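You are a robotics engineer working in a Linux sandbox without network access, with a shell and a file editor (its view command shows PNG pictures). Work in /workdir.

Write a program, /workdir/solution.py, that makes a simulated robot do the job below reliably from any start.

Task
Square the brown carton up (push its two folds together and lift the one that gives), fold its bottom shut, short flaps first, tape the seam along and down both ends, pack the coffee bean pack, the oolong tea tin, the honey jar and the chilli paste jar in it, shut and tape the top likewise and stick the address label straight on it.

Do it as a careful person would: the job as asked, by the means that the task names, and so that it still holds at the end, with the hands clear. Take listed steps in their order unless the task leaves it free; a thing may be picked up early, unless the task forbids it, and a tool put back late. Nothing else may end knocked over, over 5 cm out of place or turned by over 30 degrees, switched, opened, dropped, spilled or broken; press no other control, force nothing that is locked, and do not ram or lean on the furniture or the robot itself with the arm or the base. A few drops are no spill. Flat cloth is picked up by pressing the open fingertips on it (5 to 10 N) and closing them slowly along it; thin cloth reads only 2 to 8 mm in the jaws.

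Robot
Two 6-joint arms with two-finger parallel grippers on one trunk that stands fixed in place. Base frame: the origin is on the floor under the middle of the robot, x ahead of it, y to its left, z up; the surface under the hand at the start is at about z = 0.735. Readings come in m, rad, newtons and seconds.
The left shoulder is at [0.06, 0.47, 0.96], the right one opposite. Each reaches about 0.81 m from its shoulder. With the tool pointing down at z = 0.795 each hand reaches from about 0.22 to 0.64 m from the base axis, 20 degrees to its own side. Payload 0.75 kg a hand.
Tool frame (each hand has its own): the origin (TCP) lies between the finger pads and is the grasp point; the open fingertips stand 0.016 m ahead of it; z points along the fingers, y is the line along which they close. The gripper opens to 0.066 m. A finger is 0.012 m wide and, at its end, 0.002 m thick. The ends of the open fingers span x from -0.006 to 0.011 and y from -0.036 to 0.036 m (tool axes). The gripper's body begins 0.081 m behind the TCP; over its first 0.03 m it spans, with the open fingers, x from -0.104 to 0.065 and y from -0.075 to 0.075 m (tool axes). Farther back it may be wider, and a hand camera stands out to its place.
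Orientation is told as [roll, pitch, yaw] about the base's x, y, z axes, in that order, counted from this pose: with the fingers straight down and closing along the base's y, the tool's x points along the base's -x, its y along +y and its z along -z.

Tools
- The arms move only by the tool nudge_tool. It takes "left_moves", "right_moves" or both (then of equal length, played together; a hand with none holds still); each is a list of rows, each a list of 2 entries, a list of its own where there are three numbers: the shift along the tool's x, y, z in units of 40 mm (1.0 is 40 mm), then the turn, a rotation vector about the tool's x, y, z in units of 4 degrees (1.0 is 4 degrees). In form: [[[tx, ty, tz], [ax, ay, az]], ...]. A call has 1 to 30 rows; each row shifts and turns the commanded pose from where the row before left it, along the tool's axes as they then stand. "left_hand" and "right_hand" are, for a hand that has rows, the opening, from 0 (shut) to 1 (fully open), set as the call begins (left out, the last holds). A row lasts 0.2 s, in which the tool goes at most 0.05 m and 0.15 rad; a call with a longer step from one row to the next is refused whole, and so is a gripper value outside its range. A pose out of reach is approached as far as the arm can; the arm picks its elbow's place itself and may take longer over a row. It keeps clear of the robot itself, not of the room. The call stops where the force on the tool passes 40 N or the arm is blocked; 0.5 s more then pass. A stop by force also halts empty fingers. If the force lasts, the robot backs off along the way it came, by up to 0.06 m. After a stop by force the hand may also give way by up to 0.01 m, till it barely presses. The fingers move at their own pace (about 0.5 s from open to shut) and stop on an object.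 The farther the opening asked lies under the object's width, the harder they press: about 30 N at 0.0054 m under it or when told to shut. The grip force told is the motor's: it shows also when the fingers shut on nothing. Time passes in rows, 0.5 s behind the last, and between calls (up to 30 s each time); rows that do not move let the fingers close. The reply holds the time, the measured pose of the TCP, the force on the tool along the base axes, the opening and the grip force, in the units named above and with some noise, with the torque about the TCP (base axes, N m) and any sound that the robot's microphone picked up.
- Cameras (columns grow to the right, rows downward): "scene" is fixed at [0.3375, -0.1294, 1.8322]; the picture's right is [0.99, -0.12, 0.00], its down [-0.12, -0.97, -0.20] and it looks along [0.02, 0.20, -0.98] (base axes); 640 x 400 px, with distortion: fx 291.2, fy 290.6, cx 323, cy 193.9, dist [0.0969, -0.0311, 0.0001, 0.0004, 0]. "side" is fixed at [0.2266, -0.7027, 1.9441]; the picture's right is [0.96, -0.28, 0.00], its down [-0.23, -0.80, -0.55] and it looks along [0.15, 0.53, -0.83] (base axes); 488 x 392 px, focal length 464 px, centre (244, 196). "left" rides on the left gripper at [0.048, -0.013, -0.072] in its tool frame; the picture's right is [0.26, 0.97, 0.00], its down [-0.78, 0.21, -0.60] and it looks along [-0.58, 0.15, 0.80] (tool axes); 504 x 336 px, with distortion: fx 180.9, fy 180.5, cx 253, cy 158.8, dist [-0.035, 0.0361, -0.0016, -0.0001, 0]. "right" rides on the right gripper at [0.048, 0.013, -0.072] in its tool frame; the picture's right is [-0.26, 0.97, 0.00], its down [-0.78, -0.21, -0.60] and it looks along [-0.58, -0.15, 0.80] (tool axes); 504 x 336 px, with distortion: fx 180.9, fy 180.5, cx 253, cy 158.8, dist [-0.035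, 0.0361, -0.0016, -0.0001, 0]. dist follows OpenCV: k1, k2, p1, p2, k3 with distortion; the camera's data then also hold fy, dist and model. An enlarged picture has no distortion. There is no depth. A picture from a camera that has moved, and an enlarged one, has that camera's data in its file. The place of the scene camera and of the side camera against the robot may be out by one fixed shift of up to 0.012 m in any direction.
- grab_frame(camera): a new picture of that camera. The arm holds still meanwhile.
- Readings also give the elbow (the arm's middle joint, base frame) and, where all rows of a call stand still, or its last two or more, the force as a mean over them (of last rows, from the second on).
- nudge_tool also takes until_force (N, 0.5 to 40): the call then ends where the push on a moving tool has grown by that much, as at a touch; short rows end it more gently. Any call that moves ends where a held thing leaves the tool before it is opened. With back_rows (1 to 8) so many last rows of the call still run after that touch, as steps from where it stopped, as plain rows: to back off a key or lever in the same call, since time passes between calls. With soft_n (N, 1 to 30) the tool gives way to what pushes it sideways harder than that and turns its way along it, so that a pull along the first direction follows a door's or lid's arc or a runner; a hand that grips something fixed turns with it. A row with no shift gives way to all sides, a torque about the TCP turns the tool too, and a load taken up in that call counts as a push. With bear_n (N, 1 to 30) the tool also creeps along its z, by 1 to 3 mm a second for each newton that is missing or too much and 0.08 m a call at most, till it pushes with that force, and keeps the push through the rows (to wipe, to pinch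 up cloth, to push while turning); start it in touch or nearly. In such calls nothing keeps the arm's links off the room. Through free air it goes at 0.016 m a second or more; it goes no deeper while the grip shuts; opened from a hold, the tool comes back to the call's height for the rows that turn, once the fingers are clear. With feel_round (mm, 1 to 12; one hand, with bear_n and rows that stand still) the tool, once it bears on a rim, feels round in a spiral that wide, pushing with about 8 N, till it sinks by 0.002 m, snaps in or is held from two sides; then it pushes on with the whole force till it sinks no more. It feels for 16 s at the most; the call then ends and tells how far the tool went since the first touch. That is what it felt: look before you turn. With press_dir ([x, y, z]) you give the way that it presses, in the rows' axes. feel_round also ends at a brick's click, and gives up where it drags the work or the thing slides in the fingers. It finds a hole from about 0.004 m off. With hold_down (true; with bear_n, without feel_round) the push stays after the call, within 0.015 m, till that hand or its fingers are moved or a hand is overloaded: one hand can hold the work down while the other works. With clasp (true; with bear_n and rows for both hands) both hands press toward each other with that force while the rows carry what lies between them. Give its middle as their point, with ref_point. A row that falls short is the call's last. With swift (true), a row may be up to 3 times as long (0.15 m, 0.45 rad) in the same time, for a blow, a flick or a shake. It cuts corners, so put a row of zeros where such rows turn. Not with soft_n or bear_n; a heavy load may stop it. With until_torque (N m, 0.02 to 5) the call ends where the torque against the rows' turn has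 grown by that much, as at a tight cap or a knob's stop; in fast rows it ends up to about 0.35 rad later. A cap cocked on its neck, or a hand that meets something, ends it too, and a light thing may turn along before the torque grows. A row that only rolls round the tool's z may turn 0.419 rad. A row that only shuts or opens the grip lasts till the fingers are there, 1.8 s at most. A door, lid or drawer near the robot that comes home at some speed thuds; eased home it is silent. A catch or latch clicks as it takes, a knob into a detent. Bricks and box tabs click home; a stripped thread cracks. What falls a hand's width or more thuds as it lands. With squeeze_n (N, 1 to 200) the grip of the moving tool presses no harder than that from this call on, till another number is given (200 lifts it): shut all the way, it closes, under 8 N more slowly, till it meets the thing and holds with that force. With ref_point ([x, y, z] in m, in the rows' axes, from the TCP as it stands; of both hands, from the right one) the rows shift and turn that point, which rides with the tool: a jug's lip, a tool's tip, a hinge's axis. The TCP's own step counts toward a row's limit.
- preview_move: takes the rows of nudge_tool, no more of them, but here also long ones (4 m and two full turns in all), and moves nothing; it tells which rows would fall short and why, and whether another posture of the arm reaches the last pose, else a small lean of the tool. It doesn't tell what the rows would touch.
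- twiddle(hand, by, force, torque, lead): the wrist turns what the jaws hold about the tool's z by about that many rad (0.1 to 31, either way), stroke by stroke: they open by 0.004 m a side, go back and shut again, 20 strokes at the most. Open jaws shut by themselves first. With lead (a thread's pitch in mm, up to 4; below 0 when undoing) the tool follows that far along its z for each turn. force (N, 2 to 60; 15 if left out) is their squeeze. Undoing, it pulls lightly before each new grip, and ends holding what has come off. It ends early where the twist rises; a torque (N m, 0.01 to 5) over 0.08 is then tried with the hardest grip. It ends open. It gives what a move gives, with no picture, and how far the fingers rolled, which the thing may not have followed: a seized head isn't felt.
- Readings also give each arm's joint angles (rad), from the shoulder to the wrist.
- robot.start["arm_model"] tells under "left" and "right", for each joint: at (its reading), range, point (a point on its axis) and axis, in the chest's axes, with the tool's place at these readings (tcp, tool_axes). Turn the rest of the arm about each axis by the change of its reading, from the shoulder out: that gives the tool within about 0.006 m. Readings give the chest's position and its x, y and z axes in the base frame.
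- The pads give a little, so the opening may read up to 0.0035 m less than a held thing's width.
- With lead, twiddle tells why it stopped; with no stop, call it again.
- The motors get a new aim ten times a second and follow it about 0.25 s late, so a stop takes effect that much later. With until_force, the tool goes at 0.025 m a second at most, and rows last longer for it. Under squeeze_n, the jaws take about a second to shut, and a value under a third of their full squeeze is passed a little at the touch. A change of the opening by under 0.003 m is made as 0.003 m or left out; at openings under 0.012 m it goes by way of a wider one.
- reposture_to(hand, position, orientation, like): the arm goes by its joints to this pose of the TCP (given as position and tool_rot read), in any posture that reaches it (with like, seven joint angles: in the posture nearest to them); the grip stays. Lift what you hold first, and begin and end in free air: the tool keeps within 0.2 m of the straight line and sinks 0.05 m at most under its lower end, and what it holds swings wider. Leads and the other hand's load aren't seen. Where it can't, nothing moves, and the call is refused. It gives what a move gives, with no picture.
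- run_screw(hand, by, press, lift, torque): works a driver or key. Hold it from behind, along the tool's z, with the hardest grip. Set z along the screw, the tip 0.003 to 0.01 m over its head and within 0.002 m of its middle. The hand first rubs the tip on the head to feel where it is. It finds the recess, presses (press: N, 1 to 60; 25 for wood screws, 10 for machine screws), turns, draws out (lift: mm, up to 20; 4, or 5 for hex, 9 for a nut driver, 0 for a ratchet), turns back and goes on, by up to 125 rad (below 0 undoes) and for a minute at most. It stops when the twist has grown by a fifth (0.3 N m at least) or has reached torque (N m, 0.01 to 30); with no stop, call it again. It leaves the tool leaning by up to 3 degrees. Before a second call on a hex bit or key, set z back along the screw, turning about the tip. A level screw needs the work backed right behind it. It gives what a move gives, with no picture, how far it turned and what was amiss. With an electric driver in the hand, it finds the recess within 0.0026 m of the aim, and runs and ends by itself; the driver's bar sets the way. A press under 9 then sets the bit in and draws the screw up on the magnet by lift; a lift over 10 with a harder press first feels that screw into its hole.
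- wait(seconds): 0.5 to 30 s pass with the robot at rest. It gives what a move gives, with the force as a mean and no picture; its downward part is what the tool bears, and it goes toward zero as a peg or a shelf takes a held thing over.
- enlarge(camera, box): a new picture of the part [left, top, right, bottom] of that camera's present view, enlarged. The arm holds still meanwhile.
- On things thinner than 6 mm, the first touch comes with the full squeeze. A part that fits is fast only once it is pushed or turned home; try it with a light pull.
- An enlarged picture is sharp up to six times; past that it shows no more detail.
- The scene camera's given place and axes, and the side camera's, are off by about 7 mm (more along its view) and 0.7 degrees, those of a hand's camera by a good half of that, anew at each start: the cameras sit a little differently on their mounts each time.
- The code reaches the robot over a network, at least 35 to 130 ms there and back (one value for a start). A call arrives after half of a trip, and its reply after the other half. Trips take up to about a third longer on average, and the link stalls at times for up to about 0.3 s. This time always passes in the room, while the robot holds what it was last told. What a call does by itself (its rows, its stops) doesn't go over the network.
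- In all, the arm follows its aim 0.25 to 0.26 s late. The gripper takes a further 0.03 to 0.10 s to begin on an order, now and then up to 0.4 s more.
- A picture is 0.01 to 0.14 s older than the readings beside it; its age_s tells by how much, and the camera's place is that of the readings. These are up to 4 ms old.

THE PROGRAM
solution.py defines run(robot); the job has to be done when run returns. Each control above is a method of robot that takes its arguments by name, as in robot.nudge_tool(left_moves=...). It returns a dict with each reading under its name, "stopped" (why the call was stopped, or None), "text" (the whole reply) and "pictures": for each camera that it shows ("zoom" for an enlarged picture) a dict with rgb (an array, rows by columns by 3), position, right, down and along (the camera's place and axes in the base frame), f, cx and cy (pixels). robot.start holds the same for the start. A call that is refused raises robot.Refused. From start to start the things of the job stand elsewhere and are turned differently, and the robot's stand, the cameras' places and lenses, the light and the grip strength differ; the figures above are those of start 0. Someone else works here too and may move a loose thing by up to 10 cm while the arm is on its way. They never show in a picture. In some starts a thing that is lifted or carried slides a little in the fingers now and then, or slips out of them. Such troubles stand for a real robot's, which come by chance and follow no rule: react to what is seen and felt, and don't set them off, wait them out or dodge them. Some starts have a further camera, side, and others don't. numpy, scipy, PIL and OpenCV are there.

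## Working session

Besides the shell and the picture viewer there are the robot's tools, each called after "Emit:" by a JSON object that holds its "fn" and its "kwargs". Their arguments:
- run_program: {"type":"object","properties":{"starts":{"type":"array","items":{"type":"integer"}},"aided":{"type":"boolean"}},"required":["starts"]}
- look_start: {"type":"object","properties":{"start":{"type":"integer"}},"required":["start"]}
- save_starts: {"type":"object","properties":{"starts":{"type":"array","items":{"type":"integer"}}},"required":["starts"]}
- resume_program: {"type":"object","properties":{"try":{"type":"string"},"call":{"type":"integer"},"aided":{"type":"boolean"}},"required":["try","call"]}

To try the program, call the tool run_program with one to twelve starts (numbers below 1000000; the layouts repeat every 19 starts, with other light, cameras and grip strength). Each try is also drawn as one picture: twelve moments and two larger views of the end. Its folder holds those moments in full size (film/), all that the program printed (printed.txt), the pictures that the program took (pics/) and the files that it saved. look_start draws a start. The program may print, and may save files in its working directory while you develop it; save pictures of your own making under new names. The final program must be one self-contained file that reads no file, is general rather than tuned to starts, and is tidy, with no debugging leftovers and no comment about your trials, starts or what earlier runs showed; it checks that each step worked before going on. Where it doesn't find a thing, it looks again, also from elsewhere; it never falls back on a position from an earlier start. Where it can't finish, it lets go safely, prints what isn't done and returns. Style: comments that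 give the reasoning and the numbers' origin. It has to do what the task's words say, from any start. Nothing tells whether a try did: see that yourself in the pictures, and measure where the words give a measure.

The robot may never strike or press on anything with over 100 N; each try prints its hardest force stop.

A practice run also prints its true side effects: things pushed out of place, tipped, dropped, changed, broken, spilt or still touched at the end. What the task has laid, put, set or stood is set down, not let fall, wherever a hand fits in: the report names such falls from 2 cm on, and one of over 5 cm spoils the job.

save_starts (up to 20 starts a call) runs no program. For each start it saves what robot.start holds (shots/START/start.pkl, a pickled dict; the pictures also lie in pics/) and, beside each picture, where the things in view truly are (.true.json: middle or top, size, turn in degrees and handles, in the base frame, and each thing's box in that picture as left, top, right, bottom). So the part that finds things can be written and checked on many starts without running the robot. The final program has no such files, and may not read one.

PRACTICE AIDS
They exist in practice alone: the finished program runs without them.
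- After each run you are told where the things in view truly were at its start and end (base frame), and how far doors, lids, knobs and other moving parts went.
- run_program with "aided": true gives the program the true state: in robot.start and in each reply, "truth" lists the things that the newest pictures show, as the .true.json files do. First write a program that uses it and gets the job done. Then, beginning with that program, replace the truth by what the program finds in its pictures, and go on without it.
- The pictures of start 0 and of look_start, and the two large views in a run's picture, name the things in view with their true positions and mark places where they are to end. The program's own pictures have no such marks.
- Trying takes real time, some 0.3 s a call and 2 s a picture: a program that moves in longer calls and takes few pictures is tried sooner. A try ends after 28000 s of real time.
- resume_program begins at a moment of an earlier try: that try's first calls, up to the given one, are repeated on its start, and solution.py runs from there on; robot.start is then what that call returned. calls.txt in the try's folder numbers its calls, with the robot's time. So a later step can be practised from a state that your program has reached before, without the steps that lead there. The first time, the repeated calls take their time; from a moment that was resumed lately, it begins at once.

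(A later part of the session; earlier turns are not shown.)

```bash
cd /workdir && sed -n 284,385p src/d_steps.py
```

```text
        self.eyes.note("far shut")  # DEV
        rig.move({"right": routes["right"][:2:-1], "left": pushed["left"][5:2:-1]}, step=0.012)
        rig.move({hand: shifted(rig.goal(hand), Z * 0.05 + Y * side * 0.05) for hand, side in SIDE.items()})
        self.eyes.expect(upper=(48, 48, 60, 60))

    def bend_long(self, start, end, rest):
        """Two fingertips push the long flaps from the angle `start` to `end`; the pushes cancel, so the carton stays."""
        sense = np.sign(start - end)

        def routes_of(top, option):
            dip, rolls = option
            arc = [(a, 0.06) for a in np.r_[start + 18 * sense, np.linspace(start, end, 5), np.linspace(end, start, 4)[1:3]]]
            return {hand: [shifted(tip_at(top, aimed(-90 * side, dip, roll), on_flap(X * side, a, r, -0.007 * sense) + Y * side * 0.004), Z * up)
                           for (a, r), up in zip([arc[0]] + arc + [arc[-1]], [0.045] + [0] * len(arc) + [0.06])]
                    for (hand, side), roll in zip(SIDE.items(), rolls)}

        _, _, routes = self.begin("carton", [(dip, rolls) for dip in (50, 42) for rolls in ROLLS], routes_of, "bend the long flaps", 0)
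        self.play(routes, 1, 7, step=0.008)
        self.play(routes, 7, step=0.012)
        self.eyes.expect(upper=(rest, rest, *self.eyes.carton.upper[2:]))

    # -------------------------------------------------------------- taping

    def hold(self):
        def routes_of(top, option):
            on = tip_at(top, aimed(-90, *option), vec(0, 0.072, CARD))
            return {"left": [shifted(on, Z * 0.075), shifted(on, -Z * 0.018)]}

        _, _, routes = self.begin("carton", [(dip, roll) for dip in (55, 48) for roll in (1, -1)], routes_of, "hold the flaps", MAX_OPENING)
        self.play(routes, 1, step=0.008)
        self.eyes.expect(upper=(90,) * 4)

    def take_gun(self):
        rig = self.rig

        def routes_of(gun, _):
            return {"right": [shifted(compose(gun, GUN_GRASP), Z * up) for up in (0.07, 0, 0.04, 0.16)]}

        self.gun_place, _, routes = self.begin("gun", [0], routes_of, "take the tape gun", 0.04)
        self.play(routes, 1, 2, step=0.012)
        rig.settle("right")
        rig.grip({"right": 0}, rows=5)
        self.play(routes, 2, step=0.015)
        rig.room.remove("gun")
        self.grasp = GUN_GRASP
        self.feel_gun()

    def feel_gun(self):
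        self.grasp = self.eyes.gun_in_hand(self.grasp)
        self.rig.arms["right"].load = balls_at(invert(self.grasp), GUN_BALLS)

    def return_gun(self):
        rig = self.rig
        droop = np.arctan2(self.grasp[1][0, 2], -self.grasp[1][2, 2])
        nose = vec(ROLLER[0] + ROLLER_RADIUS, 0, -0.029)

        def down(angle):
            at = nose + rot_y(angle) @ (self.grasp[0] * vec(1, 1, 0) + Z * GUN_GRASP[0][2] - nose)
            return compose(self.gun_place, (at, GUN_GRASP[1]))

        rig.enter([0], lambda _: {"right": [shifted(down(droop), Z * 0.04)] * 2}, "put the tape gun back")
        rig.settle("right", rounds=3)
        rig.move({"right": [down(droop * t) for t in (1, 0.75, 0.5, 0.25, 0.05)]}, step=0.01)
        rig.move({"right": shifted(down(0), -Z * 0.002)}, step=0.004)
        rig.grip({"right": 0.04})
        rig.arms["right"].load = NO_BALLS
        rig.move({"right": shifted(rig.goal("right"), Z * 0.1)})
        self.eyes.enter("gun", self.gun_place)

    def strip(self):
        rig, top = self.rig, self.eyes.look("carton")
        wall = -(LONG + CARD / 2 + ROLLER_RADIUS)

        def gun(s, z, lean):
            u = -Z * np.cos(lean * DEG) - Y * np.sin(lean * DEG)
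            return compose(top, compose(posed(np.c_[u, np.cross(u, X), -X], ROLLER, vec(0, s, z + CARD)), self.grasp))

        def up_the_wall(lean):
            return {"right": [gun(wall - 0.025, -0.035, lean), gun(wall + 0.014, -0.035, lean), gun(wall, 0.03, lean)]}

        def along_the_top(lean):
            return {"right": [gun(-0.104, 0.03, lean), gun(-0.104, 0, lean), gun(0.025, 0, lean - 5)]}

        lean, _ = rig.enter((-56, -50, -62), up_the_wall, "tape the wall", ("carton", "table", "left"))
        rig.settle("right", rounds=3)
        self.feel_gun()
        rig.move({"right": gun(wall - 0.01, -0.035, lean)}, step=0.012)
        rig.settle("right", rounds=2)
        rig.move({"right": gun(wall + 0.014, -0.035, lean)}, step=0.005)
        self.eyes.note("on wall")  # DEV
        rig.move({"right": gun(wall + 0.014, 0.003, lean)}, step=0.005)
        rig.move({"right": [gun(wall - 0.006, 0.0, lean), gun(wall - 0.004, 0.03, lean)]}, step=0.01)
        lean, _, tracks = rig.choose((-5, 5, -15), along_the_top, "tape the top", ("carton", "left"))
        rig.swing("right", tracks["right"][0], place(invert(self.grasp), ROLLER))
        self.feel_gun()
        rig.move({"right": gun(-0.104, 0.022, lean)})
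        rig.settle("right", rounds=2)
        rig.move({"right": gun(-0.104, ROLLER_RADIUS - 0.018, lean)}, step=0.005)
        rig.move({"right": gun(0.025, ROLLER_RADIUS - 0.018, lean - 5)}, step=0.006)
        self.eyes.note("rolled")  # DEV
        rig.move({"right": [gun(0.01, 0.04, lean - 5), gun(-0.1, 0.1, lean - 5)]}, step=0.012)
        self.feel_gun()
```

```bash
cd /workdir && cat src/b_rig.py
```

```text
# -------------------------------------------------------------------- motion

# The soft joints come to rest short of their command: by their friction, against the way they last moved, and by
# their sag. Both are added to the command beforehand. The figures are command minus reading in free moves; at the
# shoulder they grow with the lever (m) on which the arm's weight hangs.
FRICTION = vec(0.15, 0.5, 0.4, 0.1, 0.2, 0.1) * DEG
SAG = vec(0, 0, 0.2, 0, 0, 0) * DEG
FRICTION_PER_LEVER = vec(0, 1.4, 0, 0, 0, 0) * DEG
SAG_PER_LEVER = vec(0, 2.2, 0, 0, 0, 0) * DEG
MAX_OPENING = 0.066


# For planning, a hand is a set of balls [x, y, z, radius] in tool axes, after the task's figures and the hand cameras'
# pictures: one finger (counted from its pad), then the rail, the two camera housings, the motor and the wrist.
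FINGER_BALLS = np.array([[0, 0.002, 0.012, 0.005], [0, 0.004, 0, 0.008], [0, 0.009, -0.02, 0.014],
                         [0, 0.014, -0.045, 0.02], [0, 0.016, -0.065, 0.022]])
HAND_BALLS = np.array([[0, y, -0.088, 0.026] for y in (-0.054, -0.018, 0.018, 0.054)] + [
    [0.05, 0, -0.08, 0.022], [-0.045, 0, -0.115, 0.025], [-0.082, 0, -0.125, 0.032],
    [0, 0, -0.125, 0.04], [0, 0, -0.165, 0.036], [0, 0, -0.2, 0.04]])
NO_BALLS = np.zeros((0, 4))


def hand_balls(opening):
    finger = FINGER_BALLS + vec(0, opening / 2, 0, 0)
    return np.r_[finger, finger * vec(1, -1, 1, 1), HAND_BALLS]


def balls_at(pose, balls):
    return np.c_[pose[0] + balls[:, :3] @ pose[1].T, balls[:, 3]]


def ball_gap(a, b):
    return float((np.linalg.norm(a[:, None, :3] - b[None, :, :3], axis=2) - a[:, None, 3] - b[None, :, 3]).min())


class Room:
    """The things to keep clear of, by name. Each is a list of boxes: (pose, half sizes, radius of the upright edges)."""

    def __init__(self):
        self.things = {}
        self.put("table", BASE, (vec(0.6, 0, TABLE - 0.2), vec(0.8, 1.5, 0.2)))
        self.put("platform", BASE, (vec(-0.08, 0, 0.8), vec(0.25, 0.7, 0.08)))      # the plate that bears the arms
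        self.put("mast", BASE, (vec(-0.2, 0, 1.2), vec(0.1, 0.2, 0.5)))

    def put(self, name, pose, *boxes):
        """Each box is (centre, half sizes) or (centre, half sizes, radius) in the frame of the pose."""
        self.things[name] = [((place(pose, centre), pose[1]), half, sum(radius)) for centre, half, *radius in boxes]

    def remove(self, *names):
        for name in names:
            self.things.pop(name, None)

    def gaps(self, balls, skip=()):
        """For balls of any array shape: the distance of each from the nearest thing."""
        out = np.inf
        for name, boxes in self.things.items():
            for (centre, axes), half, radius in boxes if name not in skip else ():
                d = np.abs((balls[..., :3] - centre) @ axes) - half + vec(radius, radius, 0)
                beside = np.linalg.norm(np.maximum(d[..., :2], 0), axis=-1) + np.minimum(d[..., :2].max(-1), 0) - radius
                inside = np.minimum(np.maximum(beside, d[..., 2]), 0)
                out = np.minimum(out, np.hypot(np.maximum(beside, 0), np.maximum(d[..., 2], 0)) + inside)
        return out - balls[..., 3]

    def corners(self, *names):
        return [placed(pose, block(0, half)) for name in names for pose, half, _ in self.things.get(name, ())]


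class Arm:
    """What is known of one arm. True joint angles are the readings plus `offset`."""

    def __init__(self, hand, reading):
        self.hand = hand
        self.offset = np.zeros(6)
        self.base = np.zeros(3)         # by how much the shoulder stands off its given place
        self.trim = np.zeros((6, 2))    # for each joint: the bias and the friction that it shows beyond the figures
        self.doubt = np.tile(np.diag([0.4 * DEG, 0.15 * DEG]) ** 2, (6, 1, 1))     # and their covariance
        self.load = NO_BALLS            # what the hand carries
        self.restart(reading)

    def restart(self, reading):
        """At the start and after a stop the robot's commanded pose is the measured one."""
        self.goal = reading             # the joint readings that are aimed at
        self.command = forward(self.hand, reading)      # copy of the robot's commanded pose, from which its rows count
        self.way = np.zeros(6)          # -1..1 for each joint: the side of its friction that it leans on
        self.doubt[:, 0, 0] += (0.3 * DEG) ** 2

    def aim(self, q):
        """Makes q the goal and returns the pose to command for it."""
        self.way = np.clip(self.way + np.clip((q - self.goal) / (0.06 * DEG), -1, 1), -1, 1)
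        self.doubt[:, 0, 0] += (0.07 * DEG) ** 2 * np.abs(q - self.goal).max() / DEG / 3
        self.goal = q
        elbow, wrist, (tcp, _) = links(self.hand, q)
        lever = (0.5 * elbow + 0.5 * wrist + 0.25 * tcp - 1.25 * SHOULDER[self.hand]) @ rot_z(SIGN[self.hand] * q[0])[:, 0]
        friction = FRICTION + FRICTION_PER_LEVER * lever + self.trim[:, 1]
        return forward(self.hand, q + friction * self.way - SAG - SAG_PER_LEVER * lever + self.trim[:, 0])

    def learn(self, reading, before):
        """A Kalman step on the trim, from the joints that were sliding in a free move or fell short of their goal."""
        for j, miss in enumerate(np.clip(self.goal - reading, -1.5 * DEG, 1.5 * DEG)):
            way = self.way[j]
            if abs(way) == 1 and (miss * way > 0 or (reading[j] - before[j]) * way > 0.2 * DEG):
                seen = self.doubt[j] @ vec(1, way)
                gain = seen / (seen @ vec(1, way) + (0.12 * DEG) ** 2)
                self.trim[j] += gain * miss
                self.doubt[j] += np.diag([(0.08 * DEG) ** 2, 0]) - np.outer(gain, seen)

    def tool(self, q):
        """The true pose of the tool at the joint readings q."""
        return shifted(forward(self.hand, q + self.offset), self.base)

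    def postures(self, pose):
        return [q - self.offset for q in postures(self.hand, shifted(pose, -self.base))]

    def solve(self, pose, near):
        """Joint readings for a true pose, in the posture nearest to `near`; None if there is none."""
        return min(self.postures(pose), key=lambda q: np.abs(q - near).sum(), default=None)

    def track(self, poses, start):
        """Joint readings along closely spaced poses; None where the arm cannot follow them without a jump."""
        out = []
        for pose in poses:
            q = self.solve(pose, start)
            if q is None or slack(q) < 0.04 or np.abs(q - start).max() > 0.7:
                return None
            out.append(q)
            start = q
        return out

    @staticmethod
    def sweep(start, end):
        """Closely spaced joint readings from start to end, each joint turning its own way.

        Rows tell only the tool's pose, which does not fix the forearm's roll while the wrist is straight. So that roll
        waits there, the hand's roll standing in for it, and the straight wrist itself is stepped over in one row."""
        track = np.linspace(start, end, 400)
        share = np.cumsum(np.clip(np.abs(track[:, 4]) - 0.1, 0.001, 0.4))
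        late = start[3] + (end[3] - start[3]) * (share - share[0]) / (share[-1] - share[0]) - track[:, 3]
        track += np.outer(late, vec(0, 0, 0, 1, 0, -1))
        kept = [start]
        for q in track[np.abs(track[:, 4]) > 0.045]:
            if np.abs(q - kept[-1]).max() > 0.085 or abs(q[4]) < 0.05 < abs(kept[-1][4]) or q[4] * kept[-1][4] < 0:
                kept.append(q)
        return np.array(kept[1:] + [end])

    def balls(self, q, opening):
        """Hand, load and forearm at the joint readings q."""
        elbow, wrist, tool = links(self.hand, q + self.offset)
        forearm = [[*(wrist + (elbow - wrist) * t), 0.04] for t in (0.2, 0.4, 0.6, 0.8, 1.0)]
        return np.r_[balls_at(tool, np.r_[hand_balls(opening), self.load]), forearm] + [*self.base, 0]


class Rig:
    """Moves both arms in true coordinates and keeps the newest readings."""

    def __init__(self, robot):
        self.robot = robot
        self.room = Room()
        self.reading = robot.start
        self.arms = {hand: Arm(hand, self.joints(hand)) for hand in HANDS}
        self.before = {hand: self.joints(hand) for hand in HANDS}      # the joints before the last call

    def joints(self, hand):
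        """The joint readings, made to agree with the TCP's position, which is read five times as finely."""
        q = np.delete(vec(*self.reading[hand + "_joint angles"]), 2)
        near = [p for p in postures(hand, (vec(*self.reading[hand + "_position"]), forward(hand, q)[1]))
                if np.abs(p - q).max() < 2 * DEG]
        return near[0] if near else q

    def pose(self, hand):
        """Where the tool truly is."""
        return self.arms[hand].tool(self.joints(hand))

    def goal(self, hand):
        """Where the tool was last sent."""
        return self.arms[hand].tool(self.arms[hand].goal)

    def width(self, hand):
        return self.reading[hand + "_width"]

    def force(self, hand):
        return vec(*self.reading[hand + "_ft_force"])

    def send(self, commands, opening=None, **options):
        """Plays commanded poses as rows, 30 to a call. Returns False if the robot stopped or fell short."""
        commands = self.sample(commands, 0.048, 0.145, {hand: self.arms[hand].command for hand in commands})
        count = len(next(iter(commands.values())))
        for first in range(0, count, 30):
            call = dict(options)
            for hand, poses in commands.items():
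                arm, rows = self.arms[hand], []
                for pose in poses[first:first + 30]:
                    shift, turn = compose(invert(arm.command), pose)
                    rows.append([(shift / 0.04).tolist(), (rotvec(turn) / (4 * DEG)).tolist()])
                    arm.command = pose
                call[hand + "_moves"] = rows
                if opening and hand in opening:
                    call[hand + "_hand"] = float(np.clip(opening[hand] / MAX_OPENING, 0, 1))
            self.before.update({hand: self.joints(hand) for hand in commands})
            self.reading = self.robot.nudge_tool(**call)
            log_move(self, commands)  # DEV
            if self.reading["stopped"] or "out of reach" in self.reading["text"]:
                for hand in commands:
                    self.arms[hand].restart(self.joints(hand))
                return False
        return True

    def follow(self, tracks, opening=None, **options):
        """Plays tracks of joint readings."""
        return self.send({hand: [self.arms[hand].aim(q) for q in track] for hand, track in tracks.items()},
                         opening, **options)

    def sample(self, routes, step, turn, starts=None):
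        """Cuts routes (lists of poses, equally long for both hands) into steps that the hands take together."""
        out = {hand: [starts[hand] if starts else self.goal(hand)] for hand in routes}
        for i in range(len(next(iter(routes.values())))):
            legs = {hand: (out[hand][-1], route[i]) for hand, route in routes.items()}
            n = int(np.ceil(max(max(norm(b[0] - a[0]) / step, norm(rotvec(a[1].T @ b[1])) / turn, 0.5)
                                for a, b in legs.values())))
            for hand, (a, b) in legs.items():
                out[hand] += [between(a, b, (k + 1) / n) for k in range(n)]
        return {hand: poses[1:] for hand, poses in out.items()}

    def plan(self, hand, route, step=0.03, turn=0.15):
        """The track of joint readings along a route, or None. Of two wrist postures with slack, the nearer is taken."""
        arm = self.arms[hand]
        poses = route[:1] + self.sample({hand: route[1:]}, step, turn, {hand: route[0]})[hand]
        tracks = [arm.track(poses, q) for q in arm.postures(route[0])]
        return max((t for t in tracks if t), default=None,
                   key=lambda t: min(0.3, *map(slack, t)) - 0.02 * np.abs(t[0] - arm.goal).sum())

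    def move(self, routes, step=0.025, turn=0.11, opening=None, **options):
        """Takes one or both tools in straight lines through the given poses; step and turn are per 0.2 s row."""
        routes = {hand: route if isinstance(route, list) else [route] for hand, route in routes.items()}
        tracks = {}
        for hand, poses in self.sample(routes, step, turn).items():
            tracks[hand] = self.arms[hand].track(poses, self.arms[hand].goal)
            if tracks[hand] is None:
                raise Trouble(f"the {hand} arm cannot reach along the way it needs")
        return self.follow(tracks, opening, **options)

    def miss(self, hand, point=vec(0, 0, TIP)):
        """From where that point of the tool was sent to where it is."""
        return place(self.pose(hand), point) - place(self.goal(hand), point)

    def settle(self, *hands, point=vec(0, 0, TIP), within=0.0015, rounds=4):
        """In free air: learns from what is left between goal and reading, and works it off at that point of the tool.

        A hand that still misses by 4 mm leans on something. What it has learnt is then dropped, and False returned."""
        trims = {hand: self.arms[hand].trim.copy() for hand in hands}
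        for left in range(rounds, -1, -1):
            tracks = {}
            for hand in hands:
                arm, q = self.arms[hand], self.joints(hand)
                arm.learn(q, self.before[hand])
                self.before[hand] = q
                if left and (np.abs(self.miss(hand, point)) > within).any():
                    miss = arm.goal - q
                    arm.way = np.where(np.abs(miss) > 0.07 * DEG, np.sign(miss), 0.5 * arm.way)
                    tracks[hand] = [arm.goal] * 2
            if not tracks or not self.follow(tracks):
                break
            hands = tuple(tracks)
        held = [hand for hand in trims if norm(self.miss(hand, point)) > 0.004]
        for hand in held:
            self.arms[hand].trim = trims[hand]
        return not held

    def grip(self, opening, rows=3, **options):
        """Sets the openings (m) while the arms stand still."""
        return self.send({hand: [self.arms[hand].command] * rows for hand in opening}, opening, **options)

    def swing(self, hand, q, point=None):
        """Goes evenly by the joints to the joint readings q: unlike a straight move, this can pass the straight wrist.

        With a `point` of the tool, the first three joints bend the way so that this point goes straight."""
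        arm = self.arms[hand]
        for _ in range(3):
            track = arm.sweep(arm.goal, q)
            if point is not None:
                line = np.linspace(place(arm.tool(arm.goal), point), place(arm.tool(q), point), len(track) + 1)
                for p, target in zip(track, line[1:]):
                    p[:3] = least_squares(lambda x: place(arm.tool(np.r_[x, p[3:]]), point) - target, p[:3]).x
            if self.follow({hand: track}) and np.abs(self.joints(hand) - q).max() < 0.3:
                return
            # Rows tell only the tool's pose: the robot has stalled at the straight wrist, or has bent it the other way.
            pose = arm.aim(q)
            try:
                self.reading = self.robot.reposture_to(
                    hand=hand, position=pose[0].tolist(), like=np.insert(q, 2, 0.0).tolist(),
                    orientation=Rotation.from_matrix(pose[1] @ DOWN).as_euler("xyz").tolist())
                log_move(self, [hand], 'reposture')  # DEV
                if not self.reading["stopped"] and np.abs(self.joints(hand) - q).max() < 0.3:
                    arm.command = pose
                    return
                arm.restart(self.joints(hand))
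            except self.robot.Refused:
                P('   REFUSED reposture', hand, q, self.joints(hand))  # DEV
                arm.goal = self.joints(hand)
        raise Trouble(f"the {hand} arm does not get into the posture it needs")

    # ------------------------------------------------------------ planning

    def gaps(self, hand, track, skip=(), opening=None):
        """For each posture of a track: how far the arm is from the room's things and, unless skipped, the other arm."""
        opening = self.width(hand) if opening is None else opening
        balls = np.array([self.arms[hand].balls(q, opening) for q in track])
        gaps = self.room.gaps(balls, skip).min(axis=1)
        other = other_hand(hand)
        if other not in skip:
            there = self.arms[other].balls(self.arms[other].goal, self.width(other))
            gaps = np.minimum(gaps, [ball_gap(b, there) for b in balls])
        return gaps

    def merit(self, hand, route, skip=(), opening=None):
        """(merit, track) of a route. 1 is 0.22 rad of slack and 12 mm of room or more; under 0 it does not work."""
        track = self.plan(hand, route)
        if track is None:
            return -9.0, None
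        return min(min(map(slack, track)) / 0.22, self.gaps(hand, track, skip, opening).min() / 0.012, 1.0), track

    def choose(self, options, routes_of, what, skip=(), opening=None, least=-0.4):
        """The first option whose routes ({hand: poses}) have full merit, else the best; with its routes and tracks."""
        best = least, None
        for option in options:
            routes, tracks, worst = routes_of(option), {}, 1.0
            for hand, route in routes.items():
                if worst > best[0]:
                    merit, tracks[hand] = self.merit(hand, route, tuple(skip) + tuple(routes), opening)
                    worst = min(worst, merit)
            if worst > best[0]:
                best = worst, (option, routes, tracks)
            if worst == 1.0:
                break
        log_choice(what, best)  # DEV
        if best[1] is None:
            raise Trouble(f"there is no room or reach to {what}")
        return best[1]

    def travel(self, hand, q, skip=()):
        """Takes a hand through free air to the joint readings q: straight if it can, else by the joints and round."""
        arm = self.arms[hand]
        start, end = self.goal(hand), arm.tool(q)
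        ends = self.gaps(hand, [arm.goal, q], skip)

        def margin(track):
            # 30 mm of room are wanted, less near an end that has less itself.
            at = np.array([arm.tool(p)[0] for p in track])
            wanted = np.minimum(0.03, np.minimum(ends[0] + 0.3 * np.linalg.norm(at - start[0], axis=1),
                                                 ends[1] + 0.3 * np.linalg.norm(at - end[0], axis=1)))
            return (self.gaps(hand, track, skip) - wanted).min()

        line = arm.track(self.sample({hand: [end]}, 0.035, 0.12)[hand], arm.goal)
        if line and np.abs(line[-1] - q).max() < 0.01 and min(map(slack, line)) > min(0.2, slack(q), slack(arm.goal)) - 0.02 \
                and margin(line) > -0.004 and self.follow({hand: line}):
            return
        best = -0.02, None
        for stops in self.detours(hand, q):
            legs = zip([arm.goal] + stops, stops)
            value = margin([p for a, b in legs for p in arm.sweep(a, b)])
            if value > best[0]:
                best = value, stops
            if value > -0.004:
                break
        if best[1] is None:
            raise Trouble(f"the {hand} arm finds no free way")
        for stop in best[1]:
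            self.swing(hand, stop)

    def detours(self, hand, q):
        """Lists of stops that end at q, the short ones first: none, then over the start, over the end and over both."""
        arm = self.arms[hand]

        def over(p):
            pose = arm.tool(p)
            home = unit((SHOULDER[hand] - pose[0]) * vec(1, 1, 0))
            found = [arm.solve(shifted(pose, Z * up + home * back), p)
                     for up, back in ((0.08, 0), (0.08, 0.08), (0.16, 0.05), (0.16, 0.15), (0.25, 0.15), (0.04, 0.2))]
            return [f for f in found if f is not None and slack(f) > 0.04]

        first, last = over(arm.goal), over(q)
        ways = [[q]] + [[p, q] for p in first + last] + [[a, b, q] for a in first for b in last]
        return sorted(ways, key=lambda way: len(way) + np.abs(np.diff([arm.goal] + way, axis=0))[:, :3].sum())

    def enter(self, options, routes_of, what, skip=(), opening=None):
        """Chooses among routes and takes the hands to their first poses; returns the option and its routes."""
        option, routes, tracks = self.choose(options, routes_of, what, skip, opening)
        if opening is not None and any(abs(self.width(hand) - opening) > 0.004 for hand in routes):
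            self.grip({hand: opening for hand in routes}, rows=1)
        for hand, track in tracks.items():
            self.travel(hand, track[0])
        return option, routes
```

```bash
cd /workdir && for s in 1 15 16 0; do echo == $s; grep -A1 TRY runs/092_start$s/log.txt | grep -v '^--' | cut -c1-260; done
```

```text
== 1
TRY ul 1.0 ur 0.0 roll 0: z 0.7 8.9 y -5.8 -373.1 th0 2.0
    [16: F8 max9 d365.9 th2.0] [22: F12 max13 d365.7 th2.0] [28: F14 max16 d365.6 th2.0] [34: F17 max23 d365.4 th9.0] z -0.1 26.7
TRY ul -2.0 ur 0.0 roll 0: z 0.4 7.8 y -3.7 -372.9 th0 2.0
    [16: F7 max12 d366.0 th2.0] [22: F11 max17 d365.8 th2.0] [28: F15 max21 d365.7 th4.3] z 0.3 28.5
TRY ul -2.0 ur 0.0 roll -10: z 0.8 7.8 y -6.9 -373.6 th0 2.0
    [16: F10 max18 d365.9 th3.2] [22: F13 max21 d365.5 th6.6] z 0.4 29.6
TRY ul 2.5 ur 0.0 roll 0: z 3.2 7.4 y -5.2 -373.3 th0 2.0
    [16: F8 max11 d366.1 th2.0] [22: F12 max15 d366.0 th2.0] [28: F15 max21 d365.5 th2.0] [34: F18 max24 d364.5 th9.6] z 2.6 26.1
TRY ul 1.0 ur -2.0 roll 0: z 2.7 6.1 y -6.8 -374.8 th0 2.0
    [16: F8 max11 d365.6 th2.0] [22: F13 max18 d365.6 th2.0] [28: F16 max21 d365.3 th2.0] [34: F20 max28 d364.5 th9.9] z 2.2 26.3
TRY ul 1.0 ur 2.0 roll 0: z 0.1 10.7 y -5.8 -372.5 th0 2.0
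    [16: F8 max12 d366.0 th2.0] [22: F13 max17 d365.8 th2.0] [28: F17 max22 d365.9 th7.6] z 0.1 30.8
TRY ul -2.0 ur 0.0 roll 10: z 0.3 8.5 y -2.6 -372.8 th0 2.0
    [16: F9 max14 d365.8 th2.0] [22: F13 max18 d365.8 th2.0] [28: F16 max22 d365.7 th2.6] [34: F18 max27 d364.6 th9.3] z 0.0 27.2
TRY ul -2.0 ur 2.0 roll -10: z 0.3 9.8 y -7.2 -373.3 th0 2.0
    [16: F12 max20 d365.4 th5.7] z 0.1 29.7
TRY ul 1.0 ur 0.0 roll 0: z 2.6 8.4 y -5.4 -374.4 th0 2.0
    [16: F9 max14 d365.6 th2.0] [22: F12 max17 d365.4 th5.6] z 2.3 29.3
== 15
TRY ul 1.0 ur 0.0 roll 0: z 3.1 8.5 y -5.7 -374.1 th0 2.0
    [16: F8 max12 d368.0 th2.0] [22: F12 max17 d367.3 th2.9] [28: F14 max17 d366.1 th9.8] z 2.7 28.2
TRY ul -2.0 ur 0.0 roll 0: z 0.3 9.0 y -2.7 -373.0 th0 2.0
    [16: F9 max25 d368.7 th2.0] [22: F15 max30 d368.1 th2.0] [28: F15 max31 d368.0 th2.0] [34: F20 max36 d366.8 th9.3] z 0.2 27.1
TRY ul -2.0 ur 0.0 roll -10: z 0.6 8.7 y -4.5 -373.2 th0 2.0
    [16: F10 max16 d368.0 th2.0] [22: F12 max20 d367.8 th2.0] [28: F16 max26 d367.3 th6.6] z 0.1 27.4
TRY ul 2.5 ur 0.0 roll 0: z 1.2 7.9 y -4.2 -373.6 th0 2.0
    [16: F6 max11 d368.3 th2.0] [22: F10 max14 d368.3 th2.0] [28: F14 max20 d368.1 th2.1] [34: F18 max27 d367.4 th6.1] z 0.6 25.7
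TRY ul 1.0 ur -2.0 roll 0: z 0.6 6.3 y -4.6 -373.9 th0 2.0
    [16: F8 max12 d368.3 th2.0] [22: F11 max13 d368.3 th2.0] [28: F16 max18 d368.0 th2.0] [34: F16 max21 d367.5 th7.5] z 0.2 24.4
TRY ul 1.0 ur 2.0 roll 0: z 1.4 10.5 y -5.0 -374.1 th0 2.0
    [16: F1 max4 d355.0 th2.0] [22: F2 max4 d349.5 th2.0] [28: F3 max6 d343.0 th2.0] [34: F4 max7 d338.1 th2.0] [40: F3 max6 d332.2 th2.0] [46: F3 max6 d325.1 th2.0] z 1.1 33.9
== 16
TRY ul 1.0 ur 0.0 roll 0: z 2.8 8.7 y -5.9 -373.0 th0 2.0
    [16: F8 max14 d366.5 th2.0] [22: F12 max18 d366.1 th4.6] z 2.7 28.6
TRY ul -2.0 ur 0.0 roll 0: z 0.3 8.9 y -3.1 -372.2 th0 2.0
    [16: F8 max18 d366.9 th2.0] [22: F12 max22 d366.8 th2.0] [28: F16 max28 d366.4 th2.0] [34: F18 max30 d365.5 th9.1] z -0.0 26.4
TRY ul -2.0 ur 0.0 roll -10: z 0.6 8.6 y -5.9 -373.3 th0 2.0
    [16: F9 max18 d366.8 th2.0] [22: F13 max21 d367.0 th2.0] [28: F16 max26 d366.2 th9.0] z 0.3 27.4
TRY ul 2.5 ur 0.0 roll 0: z 1.8 7.8 y -5.3 -374.6 th0 2.0
    [16: F7 max9 d367.3 th2.0] [22: F10 max11 d367.4 th2.0] [28: F13 max15 d367.2 th2.0] [34: F17 max21 d366.6 th2.0] [40: F20 max24 d366.8 th2.0] [46: F23 max30 d366.5 th2.0] z 0.0 22.8
TRY ul 1.0 ur -2.0 roll 0: z -0.1 6.5 y -5.1 -372.7 th0 2.0
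    [16: F7 max11 d366.2 th2.0] [22: F11 max15 d365.9 th2.0] [28: F13 max17 d365.8 th2.0] [34: F16 max20 d365.5 th2.0] [40: F19 max24 d364.9 th8.8] z -0.3 23.3
TRY ul 1.0 ur 2.0 roll 0: z 0.2 10.9 y -5.8 -374.2 th0 2.0
    [16: F3 max6 d356.5 th2.0] [22: F3 max5 d351.0 th2.0] [28: F4 max6 d345.3 th2.0] [34: F4 max5 d338.4 th2.0] [40: F3 max5 d333.2 th2.0] [46: F3 max5 d326.5 th2.0] z 0.3 33.8
== 0
TRY ul 1.0 ur 0.0 roll 0: z 3.0 9.0 y -5.2 -372.4 th0 2.0
    [16: F7 max11 d366.7 th2.0] [22: F12 max17 d366.9 th2.0] [28: F15 max20 d366.6 th2.0] [34: F16 max21 d366.0 th7.9] z 2.3 26.1
TRY ul -2.0 ur 0.0 roll 0: z 0.3 8.4 y -1.3 -374.6 th0 2.0
    [16: F9 max20 d367.1 th2.0] [22: F11 max22 d367.1 th2.0] [28: F14 max26 d366.9 th2.0] [34: F18 max31 d367.0 th2.0] [40: F20 max33 d366.8 th2.0] [46: F25 max40 d366.4 th2.0] z 0.0 21.6
TRY ul -2.0 ur 0.0 roll -10: z 0.8 9.0 y -5.9 -373.5 th0 2.0
    [16: F9 max16 d366.6 th2.0] [22: F15 max23 d366.5 th2.0] [28: F16 max22 d366.3 th3.6] [34: F18 max25 d365.5 th9.2] z 0.4 24.7
TRY ul 2.5 ur 0.0 roll 0: z 2.9 8.3 y -5.6 -373.1 th0 2.0
    [16: F8 max14 d366.9 th2.0] [22: F11 max15 d366.7 th2.2] [28: F12 max16 d365.9 th6.6] z 2.7 26.8
TRY ul 1.0 ur -2.0 roll 0: z 0.6 6.8 y -6.1 -374.4 th0 2.0
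    [16: F7 max10 d367.5 th2.0] [22: F11 max13 d367.2 th2.0] [28: F14 max18 d366.7 th2.0] [34: F16 max20 d366.8 th2.0] [40: F19 max26 d366.8 th2.0] [46: F22 max27 d366.6 th2.0] z 0.1 19.3
TRY ul 1.0 ur 2.0 roll 0: z 0.5 10.6 y -3.8 -374.0 th0 2.0
    [16: F8 max12 d367.1 th2.0] [22: F11 max16 d367.1 th2.0] [28: F14 max19 d366.9 th2.0] [34: F17 max23 d366.8 th2.0] [40: F20 max27 d366.2 th8.5] z 0.4 27.0
TRY ul -2.0 ur 0.0 roll 10: z 0.3 8.9 y 1.9 -373.3 th0 2.0
    [16: F8 max19 d367.4 th2.0] [22: F13 max20 d366.9 th2.0] [28: F14 max22 d366.9 th2.0] [34: F17 max25 d366.5 th3.8] [40: F19 max28 d365.5 th10.0] z 0.4 28.8
TRY ul -2.0 ur 2.0 roll -10: z 0.8 11.4 y -5.3 -372.2 th0 2.0
    [16: F3 max11 d356.8 th2.0] [22: F5 max13 d351.3 th2.0] [28: F4 max14 d346.1 th2.0] [34: F4 max11 d339.7 th2.0] [40: F5 max12 d334.6 th2.0] [46: F5 max13 d327.8 th2.0] z 1.0 33.1
```

```bash
cd /workdir && cat src/c4_carton.py src/c5_eyes.py && cat build.py && ls x && wc -l x/devtools.py
```

```text
# -------------------------------------------------------------------- carton
# The carton's frame lies in the middle of the hinges of the long flaps that are worked on: z out of that end, y along
# the seam, to the left. A flap is named by the axis that points out of its wall; its angle (degrees) counts inward.

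OUTS = (X, -X, Y, -Y)


def hinge(out):
    return out * vec(WIDE, LONG, 0) - Z * 0.005 * abs(out[1])      # the short flaps' hinges lie 5 mm lower


def on_flap(out, angle, r, off=0.005):
    """The point r from a flap's hinge and `off` out of its middle plane."""
    c, s = np.cos(angle * DEG), np.sin(angle * DEG)
    return hinge(out) + (Z * c - out * s) * r + (Z * s + out * c) * off


def with_flap(out, angle, pose):
    """A pose that has turned with a flap by the angle."""
    turn = rot(np.cross(out, Z) * angle * DEG)
    return hinge(out) + turn @ (pose[0] - hinge(out)), turn @ pose[1]


class Carton(NamedTuple):
    top: tuple                  # the pose of its frame
    skew: float = 0             # by how many degrees the short walls lean, their +x ends to the right
    upper: tuple = (0,) * 4     # the flaps' angles at that end, in the order of OUTS
    lower: tuple = (0,) * 4     # and at the other end

    def panels(self):
        """The four walls, the upper flaps and the lower ones: (pose in the carton's frame, half sizes) of each."""
        walls, upper, lower = [], [], []
        lean, mirror = rot_z(-self.skew * DEG), np.diag([1, 1, -1])
        for out, up, low in zip(OUTS, self.upper, self.lower):
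            foot, axes = (lean @ out * WIDE, np.eye(3)) if out[0] else (out * LONG, lean)
            half = np.abs(out) * CARD / 2 + (Y * LONG if out[0] else X * WIDE)
            high = HALF_HIGH + hinge(out)[2]
            walls.append(((foot - Z * HALF_HIGH, axes), half + Z * high))
            for flaps, angle, end in ((upper, up, np.eye(3)), (lower, low, mirror)):
                turned = end @ axes @ rot(np.cross(out, Z) * angle * DEG) @ end
                centre = foot - Z * HALF_HIGH + end @ Z * high + turned @ end @ Z * FLAP / 2
                flaps.append(((centre, turned), half - 0.002 * (half > CARD) + Z * FLAP / 2))
        return walls + upper + lower

    def boxes(self):
        return [(compose(self.top, pose), half, 0) for pose, half in self.panels()]

    def left_fold(self):
        """Of a lying carton: the frame on the table in the middle of its lower left edge."""
        at = place(self.top, vec(0, 0.111 + 0.075 * np.sin(self.skew * DEG), -HALF_HIGH))
        return vec(*at[:2], TABLE), rot_z(heading(self.top[1][:, 1]) - np.pi / 2)


def lying_at(fold, skew):
    """The frame and skew of a carton that lies with its lower left edge there."""
    at = vec(-HALF_HIGH, -0.111 - 0.075 * np.sin(skew * DEG), CARD / 2 + WIDE * np.cos(skew * DEG))
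    return {"top": compose(fold, (at, rot_y(-np.pi / 2))), "skew": skew}


class Eyes:
    """Finds the things, keeps their last poses and enters them into the room."""

    FINDERS = {"carton": find_flat, "gun": find_gun, "label": find_label,
               **{name: partial(find_good, name=name) for name in GOODS}}
    BOXES = {"carton": [(0 * Z, FLAT)],
             "gun": [(0 * Z, vec(0.054, 0.054, GUN_HALF), 0.054), (vec(-0.125, -0.026, 0), vec(0.065, 0.01, 0.02)),
                     (vec(0.085, -0.045, 0), vec(0.033, 0.028, GUN_HALF), 0.02), (vec(-0.05, -0.005, -0.026), vec(0.022, 0.027, 0.003))],
             "label": [(vec(0.026, 0, -0.0375), vec(0.059, 0.06, 0.0375)), (0 * Z, LABEL)],
             **{name: [(Z * size[2] / 2, vec(*size[:3]) / 2, size[0] / 2 * (size[0] == size[1]))] for name, size in GOODS.items()}}

    def __init__(self, rig):
        self.rig, self.room, self.cameras = rig, rig.room, Cameras(rig)
        self.at, self.wood, self.corner, self.carton = {}, None, None, None

    def expect(self, **changes):
        """Notes what a step should have made of the carton."""
        self.carton = self.carton._replace(**changes)
        self.room.things["carton"] = self.carton.boxes()
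        return self.carton.top

    def enter(self, name, pose):
        self.at[name] = pose
        self.room.put(name, pose, *self.BOXES[name])
        if name == "carton":
            self.carton = Carton(**lying_at(compose(pose, (Y * FLAT[1] - Z * FLAT[2], np.eye(3))), 88))
        return pose

    def take_stock(self):
        """Finds all things. Returns the plan of the table and, for its pixels, the heights of the level faces."""
        views = self.cameras.survey()
        table = Plan(views, vec(0.52, 0.12, TABLE), (0.36, 0.8))
        self.wood = wood_tints(Plan(views, vec(0.48, 0.1, TABLE), (0.17, 0.5)))
        self.corner = find_corner(table, self.wood)
        # The end of a wooden wall abuts on the table's left side, from 0.29 m behind that corner.
        self.room.put("wall", (self.corner, np.eye(3)), (vec(0.48, 0.25, 0.5), vec(0.2, 0.255, 1)))
        for name, finder in self.FINDERS.items():
            # Gun and label are sought where the right hand reaches, the goods where the left does; all before the leaflet.
            y = {"carton": 0.1, "gun": -0.25, "label": -0.25}.get(name, 0.45)
            score, pose = finder(views, self.wood, vec(self.corner[0] + 0.18, y), (0.21, 0.45 if name == "carton" else 0.32))
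            P('   STOCK', name, round(score, 2), pose[0], round(heading(pose[1][:, 0]) / DEG, 1))  # DEV
            if score < 0.35:
                raise Trouble(f"the {name} is not in sight")
            self.enter(name, pose)
        tray = find_tray(views, self.wood, np.mean([self.at[name][0] for name in GOODS], axis=0), self.room.corners(*GOODS))
        self.room.put("tray", tray, (0 * Z, TRAY, 0.015))
        foot = find_leaflet(table, self.wood)
        if foot:
            self.room.put("leaflet", (foot[0], foot[1] @ rot_y(27 * DEG)), (vec(0.02, 0, 0.15), vec(0.02, 0.22, 0.15)))

        def hidden(*names):
            return grown(table.cover(self.room.corners(*names)), 4)

        seen, flat = Colours(table.rgb, self.wood), self.at["carton"]
        wood = grown(grown((np.abs(seen.yellow) < 0.15) & (np.abs(seen.warm) < 0.2) & (seen.light > -0.7) & table.shown, 10), -10)
        heights = np.where(wood & ~hidden("tray", "leaflet", *self.FINDERS) & (table.grid[..., 0] > self.corner[0] + 0.005), TABLE, np.nan)
        # The flat carton's upper side rises from 7 mm at its left fold to 12 mm over the 0.15 m of its narrow wall.
        rise = np.clip((FLAT[1] - (table.grid - flat[0]) @ flat[1][:, 1]) / 0.15, 0, 1)
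        for face, covered, z in ((self.room.corners("carton"), hidden("gun", *GOODS), TABLE + 0.007 + 0.0052 * rise),
                                 ([placed(tray, block(0, vec(0.078, 0.078, 0)))], hidden(*GOODS), TRAY_FLOOR),
                                 ([placed(self.at["label"], block(0, LABEL))], hidden(), LABEL_HEIGHT)):
            heights = np.where(grown(table.cover(face), -3) & ~covered, z, heights)
        return table, heights

    def find(self, name):
        """Finds a thing anew, as far round its last place as someone may have moved it."""
        near = self.at[name][0]
        reach = {"carton": 0.3, "gun": 0.24}.get(name, 0.17)
        score, pose = self.FINDERS[name]([self.cameras.zoom(near, reach)], self.wood, near, (reach, reach + 0.05))
        P('   LOOK', name, round(score, 2), pose[0], round(heading(pose[1][:, 0]) / DEG, 1), 'moved', np.round((pose[0] - near) * 1000))  # DEV
        return score, pose
#!/usr/bin/env python3
"""build.py            -> final solution.py (no DEV lines)
   build.py exp.py     -> x/full.py (sources+devtools) and solution.py = experiment importing it"""
import sys,glob,re
src=''.join(open(f).read() for f in sorted(glob.glob('/workdir/src/*.py')))
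open('/workdir/x/full.py','w').write(src+'\n'+open('/workdir/x/devtools.py').read())
if len(sys.argv)>1:
    if sys.argv[1]!='-': open('/workdir/solution.py','w').write("import sys; sys.path.insert(0,'/workdir/x')\nfrom full import *\n"+open(sys.argv[1]).read())
else:
    open('/workdir/solution.py','w').write(''.join(l for l in src.splitlines(True) if not l.rstrip().endswith('# DEV')))
__pycache__
cache
cal1.py
cal2.py
cal2r.py
cal2w.py
cal3.py
cal4.py
cal5.py
cal6.py
cal7.py
cal_0.pkl
cal_11.pkl
cal_12.pkl
cal_14.pkl
cal_17.pkl
cal_18.pkl
cal_2.pkl
cal_28.pkl
cal_4.pkl
cal_6.pkl
cal_8.pkl
cal_9.pkl
design.py
dev.py
devtools.py
e_clasp.py
e_gun.py
e_hold.py
e_long1.py
e_long2.py
e_long3.py
e_long4.py
e_long5.py
e_long6.py
e_long7.py
e_overbend.py
e_short.py
e_square.py
e_square2.py
e_stand.py
e_t1.py
e_tape1.py
e_tape2.py
e_tape3.py
e_tape4.py
fit16.pkl
fit7.pkl
fr.py
fr2.py
fr3.py
full.py
k1.py
k10.py
k11.py
k12.py
k13.py
k14.py
k15.py
k2.py
k3.py
k4.py
k5.py
k6.py
k7.py
k8.py
k9.py
lay
lays.py
lib0.py
loc0.pkl
loc16.pkl
loc7.pkl
locr7.pkl
locw16.pkl
locw7.pkl
maps.py
off0.pkl
off16.pkl
off7.pkl
plot.py
rect.py
sq1.py
sq2.py
sq3.py
src_090
t1.py
t2.py
242 x/devtools.py
```

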